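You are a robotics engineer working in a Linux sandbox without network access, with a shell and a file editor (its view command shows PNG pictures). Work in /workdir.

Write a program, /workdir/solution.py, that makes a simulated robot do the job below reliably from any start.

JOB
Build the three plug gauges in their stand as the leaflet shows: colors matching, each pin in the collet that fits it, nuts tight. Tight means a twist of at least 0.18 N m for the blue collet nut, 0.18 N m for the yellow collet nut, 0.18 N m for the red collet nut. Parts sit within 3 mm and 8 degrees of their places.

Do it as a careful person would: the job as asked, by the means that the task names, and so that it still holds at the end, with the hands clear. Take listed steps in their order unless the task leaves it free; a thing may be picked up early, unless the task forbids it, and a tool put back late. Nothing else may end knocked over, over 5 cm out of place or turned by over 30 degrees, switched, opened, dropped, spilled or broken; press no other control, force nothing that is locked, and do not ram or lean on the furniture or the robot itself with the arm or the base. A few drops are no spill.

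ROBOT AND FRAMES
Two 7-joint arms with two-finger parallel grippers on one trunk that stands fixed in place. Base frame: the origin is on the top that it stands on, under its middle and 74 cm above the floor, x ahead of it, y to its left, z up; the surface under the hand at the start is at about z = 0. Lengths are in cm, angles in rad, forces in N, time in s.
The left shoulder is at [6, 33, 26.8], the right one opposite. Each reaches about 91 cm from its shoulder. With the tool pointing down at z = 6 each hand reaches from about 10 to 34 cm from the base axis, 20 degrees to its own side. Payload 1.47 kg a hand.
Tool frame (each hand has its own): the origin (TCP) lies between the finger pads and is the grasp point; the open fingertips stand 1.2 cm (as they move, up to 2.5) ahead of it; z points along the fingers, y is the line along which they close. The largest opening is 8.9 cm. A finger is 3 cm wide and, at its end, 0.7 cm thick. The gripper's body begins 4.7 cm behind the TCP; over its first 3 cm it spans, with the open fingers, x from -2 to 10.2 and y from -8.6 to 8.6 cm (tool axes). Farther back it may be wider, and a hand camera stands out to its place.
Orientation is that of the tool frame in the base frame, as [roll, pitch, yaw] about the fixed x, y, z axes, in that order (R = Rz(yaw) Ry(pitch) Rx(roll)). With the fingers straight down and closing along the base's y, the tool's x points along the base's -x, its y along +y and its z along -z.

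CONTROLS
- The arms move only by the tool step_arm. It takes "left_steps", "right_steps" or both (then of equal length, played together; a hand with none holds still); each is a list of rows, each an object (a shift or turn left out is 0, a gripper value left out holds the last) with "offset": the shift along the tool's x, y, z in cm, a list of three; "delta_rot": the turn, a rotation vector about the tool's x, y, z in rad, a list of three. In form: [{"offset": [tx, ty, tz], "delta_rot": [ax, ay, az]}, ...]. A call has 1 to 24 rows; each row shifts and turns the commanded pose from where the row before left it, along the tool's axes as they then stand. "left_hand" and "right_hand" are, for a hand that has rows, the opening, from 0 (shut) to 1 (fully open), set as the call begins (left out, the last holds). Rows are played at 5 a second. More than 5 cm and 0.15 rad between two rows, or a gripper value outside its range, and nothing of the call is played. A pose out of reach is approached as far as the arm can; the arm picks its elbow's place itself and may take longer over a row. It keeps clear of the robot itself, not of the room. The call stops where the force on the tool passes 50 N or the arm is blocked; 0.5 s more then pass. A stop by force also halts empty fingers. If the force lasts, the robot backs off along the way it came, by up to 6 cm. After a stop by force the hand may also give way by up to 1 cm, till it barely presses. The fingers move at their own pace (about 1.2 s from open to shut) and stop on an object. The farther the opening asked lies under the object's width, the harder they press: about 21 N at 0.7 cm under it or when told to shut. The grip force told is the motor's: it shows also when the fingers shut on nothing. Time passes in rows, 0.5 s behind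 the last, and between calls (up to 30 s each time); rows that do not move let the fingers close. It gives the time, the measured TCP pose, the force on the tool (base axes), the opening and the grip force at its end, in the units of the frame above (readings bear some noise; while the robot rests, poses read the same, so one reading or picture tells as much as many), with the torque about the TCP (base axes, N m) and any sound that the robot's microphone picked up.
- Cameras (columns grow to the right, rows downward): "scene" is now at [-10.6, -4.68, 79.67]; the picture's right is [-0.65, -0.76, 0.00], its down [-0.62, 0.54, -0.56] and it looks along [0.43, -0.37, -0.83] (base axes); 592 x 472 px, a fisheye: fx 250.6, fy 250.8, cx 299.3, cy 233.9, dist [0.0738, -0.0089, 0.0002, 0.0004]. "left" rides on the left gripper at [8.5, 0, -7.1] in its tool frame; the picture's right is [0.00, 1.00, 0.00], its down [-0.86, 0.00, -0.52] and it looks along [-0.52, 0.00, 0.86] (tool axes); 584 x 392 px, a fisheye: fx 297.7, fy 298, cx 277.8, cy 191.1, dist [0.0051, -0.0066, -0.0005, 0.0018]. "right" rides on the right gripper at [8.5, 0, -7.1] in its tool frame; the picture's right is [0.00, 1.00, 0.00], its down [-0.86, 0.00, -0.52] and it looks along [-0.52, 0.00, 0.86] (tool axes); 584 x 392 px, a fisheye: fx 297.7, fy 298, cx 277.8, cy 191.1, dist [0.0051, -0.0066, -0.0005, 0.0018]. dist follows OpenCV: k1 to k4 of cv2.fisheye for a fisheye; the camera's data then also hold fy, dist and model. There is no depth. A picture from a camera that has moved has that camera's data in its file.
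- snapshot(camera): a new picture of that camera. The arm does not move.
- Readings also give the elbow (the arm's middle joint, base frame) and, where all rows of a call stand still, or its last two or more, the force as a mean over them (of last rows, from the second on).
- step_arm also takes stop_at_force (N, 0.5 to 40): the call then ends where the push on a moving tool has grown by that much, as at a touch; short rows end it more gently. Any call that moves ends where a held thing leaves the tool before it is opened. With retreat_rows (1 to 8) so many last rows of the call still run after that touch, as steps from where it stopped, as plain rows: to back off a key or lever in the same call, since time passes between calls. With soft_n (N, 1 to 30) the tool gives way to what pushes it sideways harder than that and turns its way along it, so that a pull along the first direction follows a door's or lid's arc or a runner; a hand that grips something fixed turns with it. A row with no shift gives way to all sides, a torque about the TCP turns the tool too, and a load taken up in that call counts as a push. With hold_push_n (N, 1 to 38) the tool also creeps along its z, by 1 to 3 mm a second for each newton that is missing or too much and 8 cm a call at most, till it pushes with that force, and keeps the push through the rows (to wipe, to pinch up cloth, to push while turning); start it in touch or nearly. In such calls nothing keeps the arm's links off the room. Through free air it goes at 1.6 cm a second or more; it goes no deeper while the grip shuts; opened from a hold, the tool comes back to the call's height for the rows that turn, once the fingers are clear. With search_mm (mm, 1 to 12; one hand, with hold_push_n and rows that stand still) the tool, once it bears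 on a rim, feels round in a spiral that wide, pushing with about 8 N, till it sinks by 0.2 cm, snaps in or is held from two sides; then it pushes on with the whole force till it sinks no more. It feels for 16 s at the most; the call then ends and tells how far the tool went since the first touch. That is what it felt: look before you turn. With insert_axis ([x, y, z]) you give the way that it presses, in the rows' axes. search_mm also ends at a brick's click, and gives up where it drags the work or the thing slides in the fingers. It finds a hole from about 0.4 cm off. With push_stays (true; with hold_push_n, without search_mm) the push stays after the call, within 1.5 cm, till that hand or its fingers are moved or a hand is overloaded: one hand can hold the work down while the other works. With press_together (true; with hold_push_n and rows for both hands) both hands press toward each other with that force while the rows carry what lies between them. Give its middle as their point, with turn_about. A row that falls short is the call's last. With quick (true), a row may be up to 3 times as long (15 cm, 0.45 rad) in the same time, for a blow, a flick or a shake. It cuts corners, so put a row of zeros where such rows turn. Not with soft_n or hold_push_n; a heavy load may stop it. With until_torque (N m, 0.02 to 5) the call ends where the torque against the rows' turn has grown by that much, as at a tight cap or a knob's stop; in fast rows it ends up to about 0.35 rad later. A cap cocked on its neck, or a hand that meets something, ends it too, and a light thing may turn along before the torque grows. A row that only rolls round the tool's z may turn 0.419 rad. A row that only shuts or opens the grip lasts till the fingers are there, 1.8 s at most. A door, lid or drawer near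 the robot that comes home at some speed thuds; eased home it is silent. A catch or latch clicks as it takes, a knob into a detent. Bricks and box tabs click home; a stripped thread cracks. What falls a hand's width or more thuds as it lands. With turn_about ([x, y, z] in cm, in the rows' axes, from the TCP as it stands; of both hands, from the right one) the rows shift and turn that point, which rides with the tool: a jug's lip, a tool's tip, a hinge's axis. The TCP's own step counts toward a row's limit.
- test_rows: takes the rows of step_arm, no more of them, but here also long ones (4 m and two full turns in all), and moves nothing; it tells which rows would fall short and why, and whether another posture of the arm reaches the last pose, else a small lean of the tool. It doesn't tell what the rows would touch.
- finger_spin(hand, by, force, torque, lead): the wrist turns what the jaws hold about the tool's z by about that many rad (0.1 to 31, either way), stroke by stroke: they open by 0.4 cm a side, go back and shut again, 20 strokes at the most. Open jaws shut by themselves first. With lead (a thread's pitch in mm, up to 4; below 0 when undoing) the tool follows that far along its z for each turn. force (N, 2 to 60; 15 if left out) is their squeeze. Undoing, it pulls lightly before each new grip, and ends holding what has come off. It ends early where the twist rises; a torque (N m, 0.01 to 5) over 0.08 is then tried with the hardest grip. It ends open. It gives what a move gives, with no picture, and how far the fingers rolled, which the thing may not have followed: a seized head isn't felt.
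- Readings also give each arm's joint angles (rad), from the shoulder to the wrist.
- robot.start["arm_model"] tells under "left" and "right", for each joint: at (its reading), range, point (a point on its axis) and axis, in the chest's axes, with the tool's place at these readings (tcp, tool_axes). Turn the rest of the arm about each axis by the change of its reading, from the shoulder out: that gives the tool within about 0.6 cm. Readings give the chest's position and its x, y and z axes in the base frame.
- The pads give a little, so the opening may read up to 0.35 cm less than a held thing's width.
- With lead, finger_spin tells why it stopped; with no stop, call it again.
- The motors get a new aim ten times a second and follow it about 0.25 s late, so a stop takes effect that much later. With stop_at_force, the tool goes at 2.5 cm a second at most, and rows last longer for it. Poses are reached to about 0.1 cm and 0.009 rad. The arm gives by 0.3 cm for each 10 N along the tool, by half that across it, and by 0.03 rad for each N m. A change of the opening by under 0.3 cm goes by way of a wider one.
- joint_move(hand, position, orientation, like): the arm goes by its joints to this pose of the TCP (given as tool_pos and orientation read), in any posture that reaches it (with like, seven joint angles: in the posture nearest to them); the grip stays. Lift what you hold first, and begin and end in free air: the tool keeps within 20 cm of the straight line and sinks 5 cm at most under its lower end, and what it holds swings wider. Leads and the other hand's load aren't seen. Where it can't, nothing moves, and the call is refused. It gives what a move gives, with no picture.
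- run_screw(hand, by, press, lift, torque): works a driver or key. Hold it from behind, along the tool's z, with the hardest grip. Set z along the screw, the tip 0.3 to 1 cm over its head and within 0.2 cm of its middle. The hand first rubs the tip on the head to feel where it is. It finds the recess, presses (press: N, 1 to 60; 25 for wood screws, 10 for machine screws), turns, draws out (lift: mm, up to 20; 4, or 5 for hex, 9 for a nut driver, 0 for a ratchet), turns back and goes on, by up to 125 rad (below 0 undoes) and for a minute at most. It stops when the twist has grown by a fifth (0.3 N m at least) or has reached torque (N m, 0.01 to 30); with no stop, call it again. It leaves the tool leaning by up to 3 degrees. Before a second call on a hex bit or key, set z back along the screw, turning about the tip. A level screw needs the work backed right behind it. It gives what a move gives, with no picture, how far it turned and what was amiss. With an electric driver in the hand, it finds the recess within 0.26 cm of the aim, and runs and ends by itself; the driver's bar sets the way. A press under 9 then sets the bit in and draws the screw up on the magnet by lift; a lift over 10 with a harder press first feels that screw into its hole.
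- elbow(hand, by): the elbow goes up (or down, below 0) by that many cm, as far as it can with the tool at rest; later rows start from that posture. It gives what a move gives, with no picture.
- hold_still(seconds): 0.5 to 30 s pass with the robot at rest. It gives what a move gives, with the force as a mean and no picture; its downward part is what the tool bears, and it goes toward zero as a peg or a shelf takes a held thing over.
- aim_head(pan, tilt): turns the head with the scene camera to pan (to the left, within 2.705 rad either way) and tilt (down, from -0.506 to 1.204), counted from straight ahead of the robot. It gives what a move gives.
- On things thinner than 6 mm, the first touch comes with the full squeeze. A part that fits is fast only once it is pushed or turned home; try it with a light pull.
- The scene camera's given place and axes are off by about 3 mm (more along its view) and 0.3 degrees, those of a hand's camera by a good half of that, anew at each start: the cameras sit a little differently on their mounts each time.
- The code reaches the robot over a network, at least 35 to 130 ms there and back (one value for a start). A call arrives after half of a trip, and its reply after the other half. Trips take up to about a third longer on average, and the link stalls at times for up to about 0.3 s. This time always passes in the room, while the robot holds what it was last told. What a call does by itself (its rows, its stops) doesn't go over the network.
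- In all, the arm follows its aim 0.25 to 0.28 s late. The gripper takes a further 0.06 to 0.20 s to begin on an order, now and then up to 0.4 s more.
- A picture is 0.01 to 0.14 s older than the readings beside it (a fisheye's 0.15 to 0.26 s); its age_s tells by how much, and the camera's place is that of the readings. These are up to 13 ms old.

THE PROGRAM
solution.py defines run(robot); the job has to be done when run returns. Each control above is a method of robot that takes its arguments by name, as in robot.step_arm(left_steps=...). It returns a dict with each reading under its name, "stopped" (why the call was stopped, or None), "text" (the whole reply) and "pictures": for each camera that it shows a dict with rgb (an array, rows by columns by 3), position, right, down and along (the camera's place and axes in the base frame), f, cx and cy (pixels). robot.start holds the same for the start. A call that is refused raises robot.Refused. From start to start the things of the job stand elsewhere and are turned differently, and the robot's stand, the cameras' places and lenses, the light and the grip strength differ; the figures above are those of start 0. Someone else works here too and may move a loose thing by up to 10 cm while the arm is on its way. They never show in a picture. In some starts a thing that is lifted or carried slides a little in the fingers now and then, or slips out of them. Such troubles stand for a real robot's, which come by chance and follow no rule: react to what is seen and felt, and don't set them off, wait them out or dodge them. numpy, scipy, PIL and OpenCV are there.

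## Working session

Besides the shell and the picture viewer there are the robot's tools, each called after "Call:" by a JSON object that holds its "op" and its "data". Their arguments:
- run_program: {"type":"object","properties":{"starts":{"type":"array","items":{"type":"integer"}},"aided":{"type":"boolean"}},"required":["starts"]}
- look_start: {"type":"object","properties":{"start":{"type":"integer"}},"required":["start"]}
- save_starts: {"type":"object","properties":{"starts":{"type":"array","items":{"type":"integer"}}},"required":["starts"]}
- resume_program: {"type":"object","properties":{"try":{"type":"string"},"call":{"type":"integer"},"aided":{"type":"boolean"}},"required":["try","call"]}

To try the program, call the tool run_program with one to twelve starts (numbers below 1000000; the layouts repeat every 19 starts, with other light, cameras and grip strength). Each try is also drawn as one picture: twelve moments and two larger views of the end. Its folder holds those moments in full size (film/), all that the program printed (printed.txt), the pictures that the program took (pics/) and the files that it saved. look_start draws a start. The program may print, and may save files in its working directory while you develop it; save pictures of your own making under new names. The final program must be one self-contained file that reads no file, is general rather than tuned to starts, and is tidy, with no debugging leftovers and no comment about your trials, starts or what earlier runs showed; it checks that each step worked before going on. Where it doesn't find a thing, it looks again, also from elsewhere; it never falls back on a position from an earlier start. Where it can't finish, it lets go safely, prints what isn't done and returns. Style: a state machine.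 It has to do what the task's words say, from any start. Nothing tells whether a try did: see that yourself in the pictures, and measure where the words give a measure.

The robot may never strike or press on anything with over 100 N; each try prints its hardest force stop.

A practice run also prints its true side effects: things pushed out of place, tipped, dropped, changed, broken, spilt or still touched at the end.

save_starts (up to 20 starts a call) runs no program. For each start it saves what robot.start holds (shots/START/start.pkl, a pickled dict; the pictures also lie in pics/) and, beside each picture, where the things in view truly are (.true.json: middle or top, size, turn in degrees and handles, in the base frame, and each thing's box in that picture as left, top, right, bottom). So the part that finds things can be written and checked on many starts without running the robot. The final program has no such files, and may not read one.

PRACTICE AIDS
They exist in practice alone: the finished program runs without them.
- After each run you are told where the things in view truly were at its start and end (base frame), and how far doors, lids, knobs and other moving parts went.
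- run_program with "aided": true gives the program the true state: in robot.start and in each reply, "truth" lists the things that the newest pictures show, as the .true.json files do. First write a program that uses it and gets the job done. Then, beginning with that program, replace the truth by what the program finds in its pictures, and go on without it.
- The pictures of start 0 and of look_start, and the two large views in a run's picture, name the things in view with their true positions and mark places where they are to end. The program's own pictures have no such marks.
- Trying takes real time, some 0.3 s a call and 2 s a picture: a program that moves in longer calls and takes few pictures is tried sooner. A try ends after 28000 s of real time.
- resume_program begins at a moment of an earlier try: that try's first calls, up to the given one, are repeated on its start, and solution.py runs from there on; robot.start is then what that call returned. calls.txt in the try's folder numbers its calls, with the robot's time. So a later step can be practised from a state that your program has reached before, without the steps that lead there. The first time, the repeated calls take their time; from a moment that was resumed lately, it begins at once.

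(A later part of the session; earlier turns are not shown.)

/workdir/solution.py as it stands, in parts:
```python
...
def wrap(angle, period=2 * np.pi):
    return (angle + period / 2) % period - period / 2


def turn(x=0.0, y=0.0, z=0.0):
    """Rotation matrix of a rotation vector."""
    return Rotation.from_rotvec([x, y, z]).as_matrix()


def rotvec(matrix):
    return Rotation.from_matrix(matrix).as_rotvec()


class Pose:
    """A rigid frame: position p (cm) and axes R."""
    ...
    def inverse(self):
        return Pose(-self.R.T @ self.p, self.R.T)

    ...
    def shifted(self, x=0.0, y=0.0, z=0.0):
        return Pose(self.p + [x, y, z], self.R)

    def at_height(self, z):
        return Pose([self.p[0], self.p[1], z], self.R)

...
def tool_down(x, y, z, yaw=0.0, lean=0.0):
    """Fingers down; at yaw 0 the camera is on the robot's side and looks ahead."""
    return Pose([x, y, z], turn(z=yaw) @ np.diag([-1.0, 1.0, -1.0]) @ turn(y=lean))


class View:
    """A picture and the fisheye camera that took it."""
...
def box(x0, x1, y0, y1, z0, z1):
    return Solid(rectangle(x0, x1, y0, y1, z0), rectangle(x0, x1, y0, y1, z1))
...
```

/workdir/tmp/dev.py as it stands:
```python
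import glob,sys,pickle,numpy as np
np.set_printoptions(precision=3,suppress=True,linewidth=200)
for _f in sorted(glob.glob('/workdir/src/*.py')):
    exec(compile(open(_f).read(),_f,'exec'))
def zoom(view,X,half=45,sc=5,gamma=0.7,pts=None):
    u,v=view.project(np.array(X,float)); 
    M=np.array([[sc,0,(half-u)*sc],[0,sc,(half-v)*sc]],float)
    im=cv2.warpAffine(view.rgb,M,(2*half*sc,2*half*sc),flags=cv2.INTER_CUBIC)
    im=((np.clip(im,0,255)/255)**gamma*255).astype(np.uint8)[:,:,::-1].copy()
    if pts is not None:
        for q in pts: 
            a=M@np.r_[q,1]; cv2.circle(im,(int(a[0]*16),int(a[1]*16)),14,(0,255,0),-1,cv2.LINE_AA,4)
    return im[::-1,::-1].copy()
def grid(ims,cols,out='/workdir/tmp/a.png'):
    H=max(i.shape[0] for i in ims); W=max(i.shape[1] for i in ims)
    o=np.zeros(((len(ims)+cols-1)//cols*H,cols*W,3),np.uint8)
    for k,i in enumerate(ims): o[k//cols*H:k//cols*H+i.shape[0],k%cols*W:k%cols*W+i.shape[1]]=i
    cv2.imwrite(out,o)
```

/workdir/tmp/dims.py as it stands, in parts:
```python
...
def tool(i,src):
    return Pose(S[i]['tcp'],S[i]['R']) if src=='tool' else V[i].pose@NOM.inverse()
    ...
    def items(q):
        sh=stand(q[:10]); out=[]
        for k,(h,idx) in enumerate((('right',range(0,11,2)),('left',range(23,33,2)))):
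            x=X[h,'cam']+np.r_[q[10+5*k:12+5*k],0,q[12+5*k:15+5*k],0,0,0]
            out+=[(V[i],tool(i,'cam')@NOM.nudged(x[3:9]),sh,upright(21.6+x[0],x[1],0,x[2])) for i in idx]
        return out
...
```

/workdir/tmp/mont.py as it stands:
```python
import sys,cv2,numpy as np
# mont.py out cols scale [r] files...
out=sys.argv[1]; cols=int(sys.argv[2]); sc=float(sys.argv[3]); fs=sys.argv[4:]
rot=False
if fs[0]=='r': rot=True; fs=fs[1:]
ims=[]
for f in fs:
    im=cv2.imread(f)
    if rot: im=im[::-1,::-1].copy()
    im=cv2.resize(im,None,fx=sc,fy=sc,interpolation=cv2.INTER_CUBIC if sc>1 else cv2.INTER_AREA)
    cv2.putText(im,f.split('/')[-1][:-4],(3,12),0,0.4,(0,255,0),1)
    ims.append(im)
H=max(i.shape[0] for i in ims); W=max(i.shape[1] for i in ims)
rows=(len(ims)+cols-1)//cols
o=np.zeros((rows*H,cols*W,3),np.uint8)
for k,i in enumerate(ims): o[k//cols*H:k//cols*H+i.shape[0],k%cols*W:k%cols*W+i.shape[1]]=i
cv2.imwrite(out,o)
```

Call:
{"op": "run_program", "data": {"starts": [9], "aided": true}}

```text
start 9: the program ran to its end; ended at 14 s after 178 calls; force stops 0; side effects: none; picture: runs/009_start9/film.png
truly, at the start (base frame, cm): blue gauge handle middle [32.5, 17.4, 4.1], turned -13.0 degrees; blue collet middle [19.5, 18.9, 1.5], turned -153.0 degrees; thin gauge pin middle [25.5, -36.1, 3.7], turned -96.0 degrees; yellow gauge handle middle [40.4, -4.1, 4.1], turned -89.0 degrees; yellow collet middle [6.0, 22.4, 1.5], turned -31.0 degrees; medium gauge pin middle [26.4, -27.1, 3.7], turned -96.0 degrees; red gauge handle middle [22.0, 27.0, 4.1], turned -29.0 degrees; red collet middle [30.6, 9.8, 1.5], turned -60.0 degrees; thick gauge pin middle [25.9, -31.6, 3.7], turned -96.0 degrees; blue collet nut middle [39.4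, -37.0, 1.2], turned -54.0 degrees; yellow collet nut middle [38.5, -14.8, 1.2], turned 60.0 degrees; red collet nut middle [16.5, -21.2, 1.2], turned -15.0 degrees; leaflet middle [54.5, -6.2, 13.3], turned -89.0 degrees; pin block middle [25.9, -31.6, 1.3], turned -96.0 degrees; mug middle [57.5, 45.0, 4.8], turned 50.0 degrees; calculator middle [56.5, -42.0, 1.0], turned -104.0 degrees
truly, at the end (base frame, cm): blue gauge handle middle [32.5, 17.4, 4.1], turned -13.0 degrees; blue collet middle [19.5, 18.9, 1.5], turned -153.0 degrees; thin gauge pin middle [25.5, -36.1, 3.7], turned -96.0 degrees; yellow gauge handle middle [40.4, -4.1, 4.1], turned -89.0 degrees; yellow collet middle [6.0, 22.4, 1.5], turned -31.0 degrees; medium gauge pin middle [26.4, -27.1, 3.7], turned -96.0 degrees; red gauge handle middle [22.0, 27.0, 4.1], turned -29.0 degrees; red collet middle [30.6, 9.8, 1.5], turned -60.0 degrees; thick gauge pin middle [25.9, -31.6, 3.7], turned -96.0 degrees; blue collet nut middle [39.4, -37.0, 1.2], turned -54.0 degrees; yellow collet nut middle [38.5, -14.8, 1.2], turned 60.0 degrees; red collet nut middle [16.5, -21.2, 1.2], turned -15.0 degrees; pin block middle [25.9, -31.6, 1.3], turned -96.0 degrees; leaflet middle [54.5, -6.2, 13.3], turned -89.0 degrees; mug middle [57.5, 45.0, 4.8], turned 50.0 degrees
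-90 10.6  7-b 7-b 7-b 7Lb 7-b 7-b 7-b
-90 12.5  8Lj 7Lb 8Pj 8Pb 8Pj 7Lb 8Pj
-90 14  8Pj 7Lb 8Pj 8Pj 8Pj 7Lb 8Pj
-90 16  8Pj 8Pj 8Pj 8Pj 8Pj 8Pj 8Pj
-90 18  8Pb OK  OK  OK  OK  OK  OK 
-45 10.6  7-b 7-b 7-b 7Lb 7-b 7-b 7-b
-45 12.5  8Lj 7-b 8Pj 8Lb 8Lj 7-b 8Lb
-45 14  8Pj 7Lb 8Pj 8Pj 8Pj 7Lb 8Pj
-45 16  8Pj 8Lj 8Pj 8Pj 8Pj 8Lb 8Pj
-45 18  8Pb OK  OK  OK  OK  OK  OK 
0 10.6  7-b 7-b 7-b 7Lb 7-b 7-b 7-b
0 12.5  8Lj 7-b 8Lj 8Lb 8Lj 7-b 8Lj
0 14  8Pj 7Lb 8Pj 8Pj 8Pj 7Lb 8Pj
0 16  8Pj 8Lj 8Pj 8Pj 8Pj 8Lj 8Pj
0 18  8Pb OK  OK  OK  OK  OK  OK 
45 10.6  7-b 7-b 7-b 7Lb 7-b 7-b 7-b
45 12.5  8Pj 7-b 8Lj 8Pb 8Pj 7-b 8Lj
45 14  8Pj 7Lb 8Pj 8Pj 8Pj 7Lb 8Pj
45 16  8Pj 8Lj 8Pj 8Pj 8Pj 8Lj 8Pj
45 18  8Pb OK  OK  OK  OK  OK  OK 
90 10.6  7-b 7-b 7-b 7Lb 7-b 7-b 7-b
90 12.5  8Lj 7Lb 8Pj 8Pb 8Lj 7Lb 7Lb
90 14  8Pj 7Lb 8Pj 8Pj 8Pj 7Lb 8Pj
90 16  8Pj 8Pj 8Pj 8Pj 8Pj 8Pj 8Pj
90 18  8Pb 8Pb OK  OK  OK  OK  OK
```

```bash
cd /workdir
cat > src/30_arm.py <<'E'


# ----------------------------------------------------------------------------
# The arms
# ----------------------------------------------------------------------------

class Trouble(Exception):
    """A step did not work; the state machine decides how to go on."""


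class Link:
    """The robot's controls, with the newest readings kept."""

    def __init__(self, robot):
        self.robot, self.readings = robot, robot.start

    def __call__(self, control, **arguments):
        try:
            reply = getattr(self.robot, control)(**arguments)
        except self.robot.Refused as refusal:
            raise Trouble(f"{control} was refused: {refusal}") from None
        if "left_tool_pos" in reply:
            self.readings = reply
        return reply


def hand_boxes(opening):
    """The room that the gripper takes in its tool frame, as rows of x0, x1, y0, y1, z0, z1."""
    half = opening / 2
    tip = -2.99 + np.sqrt(5.5 ** 2 - (half - 0.9) ** 2)
    finger = [(1.5, 0.0, 0.8, tip - 1.2, tip), (1.5, 0.0, 1.4, tip - 3.2, tip - 1.2),
              (1.7, 0.0, 2.8, tip - 4.4, tip - 3.2), (1.9, 0.0, 4.2, tip - 7.6, tip - 4.4)]
    boxes = [[-x, x, *sorted((side * (half + y0), side * (half + y1))), z0, z1]
             for side in (-1, 1) for x, y0, y1, z0, z1 in finger]
    span = max(half + 4.2, 5.6)
    return np.array(boxes + [[-2.0, 2.0, -span, span, -11.0, -4.7], [0.0, 10.2, -4.6, 4.6, -11.0, -4.7],
                             [-4.0, 4.0, -5.2, 5.2, -19.0, -7.7], [-6.0, 6.0, -6.0, 6.0, -30.0, -19.0]])


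class Arm:
    """One arm with its gripper and its camera."""

    def __init__(self, link, name):
        self.link, self.name = link, name
        model = link.robot.start["arm_model"][name]
        self.base = np.array(model["point"][0][:2], float)
        self.side = np.sign(self.base[1])
        self.wrist_sense = -np.sign(np.dot(model["axis"][6], model["tool_axes"][2]))
        self.bias = np.zeros(3)
        self.mount = self.pose.inverse() @ View(link.robot.start["pictures"][name]).pose

    def reading(self, what):
        return self.link.readings[f"{self.name}_{what}"]

    @property
    def pose(self):
        axes = Rotation.from_euler("xyz", self.reading("orientation")).as_matrix()
        return Pose(self.bias + self.reading("tool_pos"), axes)

    @property
    def opening(self):
        return float(self.reading("opening"))

    def polar(self, point):
        """Distance and bearing of a point from this arm's base."""
        x, y = point[:2] - self.base
        return np.hypot(x, y), np.arctan2(y, x)

    def swivel(self, pose):
        """The hand's turn on the wrist: 0 and 2 pi, the camera toward the base, are its ends."""
        return (pose.yaw - self.polar(pose.p)[1]) % (2 * np.pi)

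    def stance(self, radius, outward, z, swivel, lean=0.0):
        """A tool pose given about the base, mirrored for the two arms."""
        bearing = self.side * outward
        x, y = self.base + radius * np.array([np.cos(bearing), np.sin(bearing)])
        return tool_down(x, y, z, bearing + self.side * swivel, lean)

    def sweep(self, start, goal, nearest):
        """Poses from start to goal that pass in front of the base and stay within the wrist's range."""
        (r0, a0), (r1, a1) = self.polar(start.p), self.polar(goal.p)
        wrist = np.pi + self.wrist_sense * self.reading("joint angles")[6]
        s0, s1 = wrist + wrap(self.swivel(start) - wrist), self.swivel(goal)
        lean0, lean1 = turn(z=-start.yaw) @ start.R, turn(z=-goal.yaw) @ goal.R
        span = np.clip(abs(a1 - a0), 1e-3, 3.0)
        count = int(np.clip(max(span / 0.2, abs(s1 - s0) / 0.6, np.linalg.norm(goal.p - start.p) / 8), 1, 12))
        poses = []
        for share in np.arange(1, count) / count:
            radius = np.sin(span) / (np.sin(span * (1 - share)) / r0 + np.sin(span * share) / r1)
            radius, bearing = max(radius, nearest), a0 + (a1 - a0) * share
            x, y = self.base + radius * np.array([np.cos(bearing), np.sin(bearing)])
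            lean = lean0 @ turn(*rotvec(lean0.T @ lean1) * share)
            poses.append(Pose([x, y, start.p[2] + (goal.p[2] - start.p[2]) * share],
                              turn(z=bearing + s0 + (s1 - s0) * share) @ lean))
        return poses + [goal]

    def rows(self, goals, stride, twist=0.14):
        rows, start = [], self.pose
        for goal in goals:
            shift, spin = goal.p - start.p, rotvec(start.R.T @ goal.R)
            count = int(max(1, np.ceil(np.linalg.norm(shift) / stride), np.ceil(np.linalg.norm(spin) / twist)))
            for k in range(count):
                offset = (start.R @ turn(*spin * k / count)).T @ shift / count
                rows.append({"offset": offset.tolist(), "delta_rot": (spin / count).tolist()})
            start = goal
        return rows

    def reaches(self, goals):
        reply = self.link("test_rows", **{f"{self.name}_steps": self.rows(goals, 400, 4)})
        return "every row is in reach" in reply["text"]

    def play(self, rows, opening=None, **options):
        """Plays rows; returns why they were stopped, if they were."""
        if opening is not None:
            options[f"{self.name}_hand"] = float(np.clip(opening / MAX_OPENING, 0, 1))
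        for first in range(0, len(rows), 24):
            stopped = self.link("step_arm", **{f"{self.name}_steps": rows[first:first + 24]}, **options)["stopped"]
            if stopped:
                return stopped
        return None

    def move(self, goals, stride=4.0, rest=0, **options):
        stopped = self.play(self.rows(goals, stride) + [STILL] * rest, **options)
        miss = self.pose.inverse() @ goals[-1]
        if stopped or np.linalg.norm(miss.p) > 1.5 or np.linalg.norm(rotvec(miss.R)) > 0.08:
            raise Trouble(f"the {self.name} arm did not get there ({stopped or 'out of reach'})")

    def settle(self, goal, tolerance=0.07, **options):
        """Corrects in small steps till the tool stands at goal."""
        for _ in range(5):
            miss = goal.p - self.pose.p
            if (np.linalg.norm(miss * [1, 1, 0.4]) < tolerance
                    and np.linalg.norm(rotvec(goal.R @ self.pose.R.T)) < 0.012):
                break
            self.move([goal], stride=0.6, rest=1, **options)

    def shift(self, offset, stride=1.0, **options):
        """A straight move along the base's axes; returns why it was stopped, if it was."""
        return self.play(self.rows([self.pose.shifted(*offset)], stride), **options)

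    def grip(self, opening):
        self.play([STILL] * 3, opening=opening)
        for _ in range(4):
            before = self.opening
            self.play([STILL])
            if abs(self.opening - before) < 0.06:
                break

    def look(self):
        """A picture from the resting hand, with its fingers marked as hiding things."""
        self.play([STILL] * 2)
        picture = self.link("snapshot", camera=self.name)["pictures"][self.name]
        view = View(picture, self.pose @ self.mount)
        view.tool = self.pose
        fingers = hand_boxes(self.opening)[:9] + [-0.1, 0.1, -0.03, 0.03, -0.1, 0.1]
        view.blockers = [(view.tool, [box(*limits) for limits in fingers])]
        return view
E
cat > src/05_const.py <<'E'

MAX_OPENING = 8.9
STILL = {"offset": [0.0, 0.0, 0.0]}
E
cat > tmp/exp4.py <<'E'
import pickle
def run(robot):
    link=Link(robot); shots=[]
    arms=[Arm(link,n) for n in ('left','right')]
    def rec(v,name):
        shots.append(dict(name=name,view=dict(v.__dict__,rgb=v.rgb.astype(np.uint8),pose=(v.pose.p,v.pose.R),blockers=None,tool=(v.tool.p,v.tool.R) if hasattr(v,'tool') else None),opening=link.readings.get(name+'_opening'),readings={k:x for k,x in link.readings.items() if k!='pictures'}))
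    def go(a,goal):
        up=a.pose.at_height(max(a.pose.p[2],34))
        path=[up]+a.sweep(up,goal,22)
        if not a.reaches(path): print('NO REACH',a.name,goal.p); return False
        a.move(path); return True
    print(np.round(arms[0].wrist_sense),np.round(arms[1].wrist_sense))
    for a in sorted(arms,key=lambda a:-a.side*a.pose.p[1]):
        go(a,a.stance(28,0.55,36,1.0,0.45))
    link('aim_head',pan=0,tilt=1.2); link('hold_still',seconds=.5)
    rec(View(link('snapshot',camera='scene')['pictures']['scene']),'scene')
    for a in arms:
        rec(a.look(),a.name)
        if go(a,a.stance(31,-0.8,36,0.8,0.4)): rec(a.look(),a.name)
        go(a,a.stance(28,0.55,36,1.0,0.45))
    pickle.dump(shots,open('shots.pkl','wb'))
E
cat src/*.py tmp/exp4.py > solution.py; python3 -c "
exec(open('tmp/dev.py').read())
print(tool_down(0,0,0,0,.45).R)"
```

```text
[[-0.9    0.    -0.435]
 [ 0.     1.     0.   ]
 [ 0.435  0.    -0.9  ]]
```

Call:
{"op": "run_program", "data": {"starts": [0,1], "aided": true}}

```text
start 0: the program ran to its end; ended at 37 s after 24 calls; force stops 0; side effects: none; picture: runs/010_start0/film.png
truly, at the start (base frame, cm): blue gauge handle middle [37.7, -26.2, 4.1], turned -108.0 degrees; blue collet middle [33.5, -15.5, 1.5], turned -8.0 degrees; thin gauge pin middle [40.5, -58.3, 3.7], turned -70.0 degrees; yellow gauge handle middle [31.7, 20.6, 4.1], turned 147.0 degrees; yellow collet middle [27.3, 4.1, 1.5], turned 16.0 degrees; medium gauge pin middle [37.4, -49.9, 3.7], turned -70.0 degrees; red gauge handle middle [14.9, -21.6, 4.1], turned -127.0 degrees; red collet middle [38.1, -17.8, 1.5], turned 43.0 degrees; thick gauge pin middle [38.9, -54.1, 3.7], turned -70.0 degrees; blue collet nut middle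 [35.2, -41.2, 1.2], turned 55.0 degrees; yellow collet nut middle [7.8, -46.3, 1.2], turned 36.0 degrees; red collet nut middle [34.9, -34.8, 1.2], turned -89.0 degrees; leaflet middle [59.1, -29.4, 13.3], turned -93.0 degrees; pin block middle [38.9, -54.1, 1.3], turned -70.0 degrees; mug middle [62.5, 20.0, 4.8], turned 50.0 degrees
truly, at the end (base frame, cm): blue gauge handle middle [37.7, -26.2, 4.1], turned -108.0 degrees; blue collet middle [33.5, -15.5, 1.5], turned -8.0 degrees; thin gauge pin middle [40.5, -58.3, 3.7], turned -70.0 degrees; yellow gauge handle middle [31.7, 20.6, 4.1], turned 147.0 degrees; yellow collet middle [27.3, 4.1, 1.5], turned 16.0 degrees; medium gauge pin middle [37.4, -49.9, 3.7], turned -70.0 degrees; red gauge handle middle [14.9, -21.6, 4.1], turned -127.0 degrees; red collet middle [38.1, -17.8, 1.5], turned 43.0 degrees; thick gauge pin middle [38.9, -54.1, 3.7], turned -70.0 degrees; blue collet nut middle [35.2, -41.2, 1.2], turned 55.0 degrees; yellow collet nut middle [7.8, -46.3, 1.2], turned 36.0 degrees; red collet nut middle [34.9, -34.8, 1.2], turned -89.0 degrees; pin block middle [38.9, -54.1, 1.3], turned -70.0 degrees; leaflet middle [59.1, -29.4, 13.3], turned -93.0 degrees
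1.0 -1.0

start 1: the program ran to its end; ended at 31 s after 23 calls; force stops 0; side effects: none; picture: runs/010_start1/film.png
truly, at the start (base frame, cm): blue gauge handle middle [9.9, 10.7, 4.1], turned 55.0 degrees; blue collet middle [1.4, 17.9, 1.5], turned 40.0 degrees; thin gauge pin middle [24.9, -31.7, 3.7], turned -97.0 degrees; yellow gauge handle middle [17.1, -19.9, 4.1], turned -120.0 degrees; yellow collet middle [20.6, -1.0, 1.5], turned 165.0 degrees; medium gauge pin middle [25.9, -22.8, 3.7], turned -97.0 degrees; red gauge handle middle [0.8, 9.6, 4.1], turned -45.0 degrees; red collet middle [26.4, 18.1, 1.5], turned 94.0 degrees; thick gauge pin middle [25.4, -27.2, 3.7], turned -97.0 degrees; blue collet nut middle [9.6, -0.7, 1.2], turned 171.0 degrees; yellow collet nut middle [29.2, -8.3, 1.2], turned 29.0 degrees; red collet nut middle [17.3, -30.1, 1.2], turned -91.0 degrees; leaflet middle [46.0, 6.3, 13.3], turned -91.0 degrees; pin block middle [25.4, -27.2, 1.3], turned -97.0 degrees
truly, at the end (base frame, cm): blue gauge handle middle [9.9, 10.7, 4.1], turned 55.0 degrees; blue collet middle [1.4, 17.9, 1.5], turned 40.0 degrees; thin gauge pin middle [24.9, -31.7, 3.7], turned -97.0 degrees; yellow gauge handle middle [17.1, -19.9, 4.1], turned -120.0 degrees; yellow collet middle [20.6, -1.0, 1.5], turned 165.0 degrees; medium gauge pin middle [25.9, -22.8, 3.7], turned -97.0 degrees; red gauge handle middle [0.8, 9.6, 4.1], turned -45.0 degrees; red collet middle [26.4, 18.1, 1.5], turned 94.0 degrees; thick gauge pin middle [25.4, -27.2, 3.7], turned -97.0 degrees; blue collet nut middle [9.6, -0.7, 1.2], turned 171.0 degrees; yellow collet nut middle [29.2, -8.3, 1.2], turned 29.0 degrees; red collet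 nut middle [17.3, -30.1, 1.2], turned -91.0 degrees; mug middle [52.5, 45.0, 4.8], turned 50.0 degrees; pin block middle [25.4, -27.2, 1.3], turned -97.0 degrees; calculator middle [51.5, -42.0, 1.0], turned -104.0 degrees
1.0 -1.0
```

```bash
cd /workdir; python3 tmp/mont.py tmp/a.png 4 0.75 $(ls runs/010_start0/pics/*.png | grep -v /000_) runs/010_start0/film/$(ls runs/010_start0/film | tail -1)  $(ls runs/010_start1/pics/*.png | grep -v /000_) runs/010_start1/film/$(ls runs/010_start1/film | tail -1); ls runs/010_start0/film
```

```text
00_0s.png
01_6s.png
02_6s.png
03_14s.png
04_16s.png
05_16s.png
06_22s.png
07_22s.png
08_31s.png
09_37s.png
10_37s.png
11_37s.png
```

View /workdir/tmp/a.png

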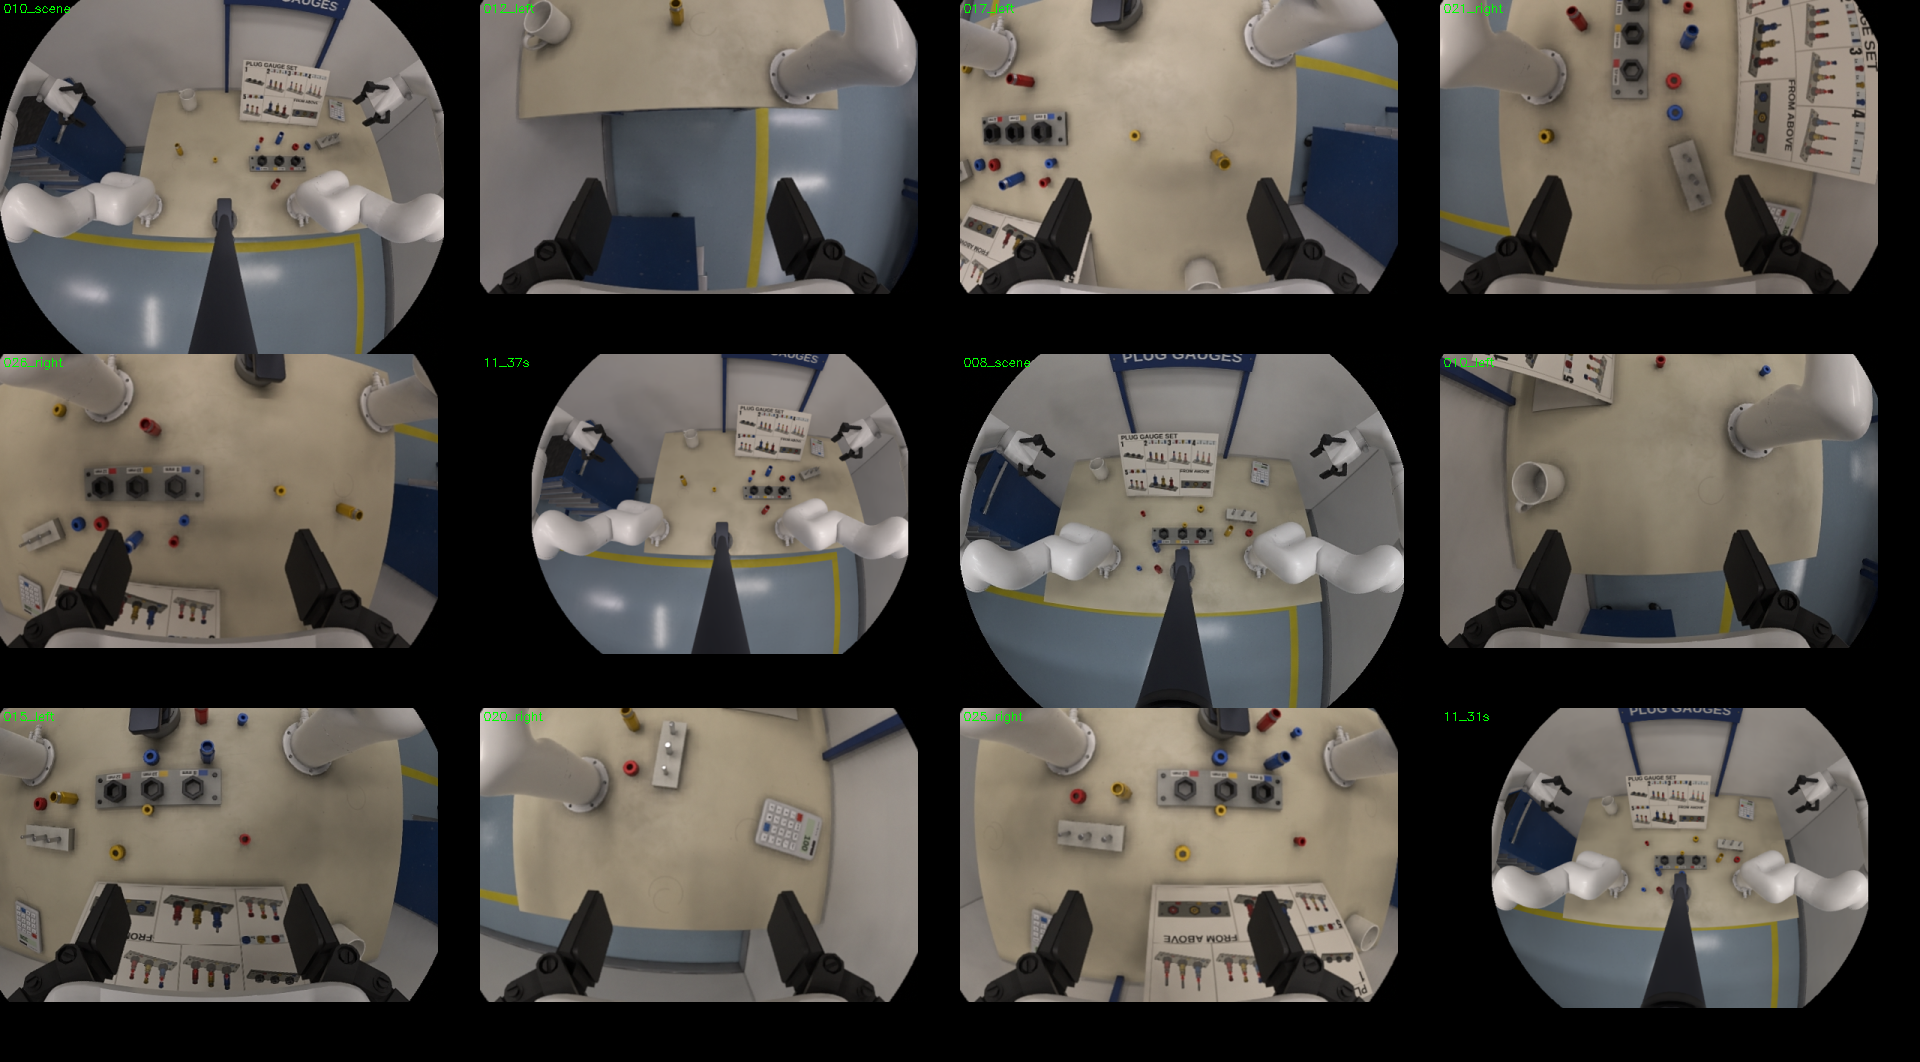

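```bash
cd /workdir; sed -i 's/a.stance(28,0.55,36,1.0,0.45)/a.stance(27,0.4,36,1.1,0.45)/; /wrist_sense),np/d' tmp/exp4.py; cat src/*.py tmp/exp4.py > solution.py
```

```text
(no output)
```

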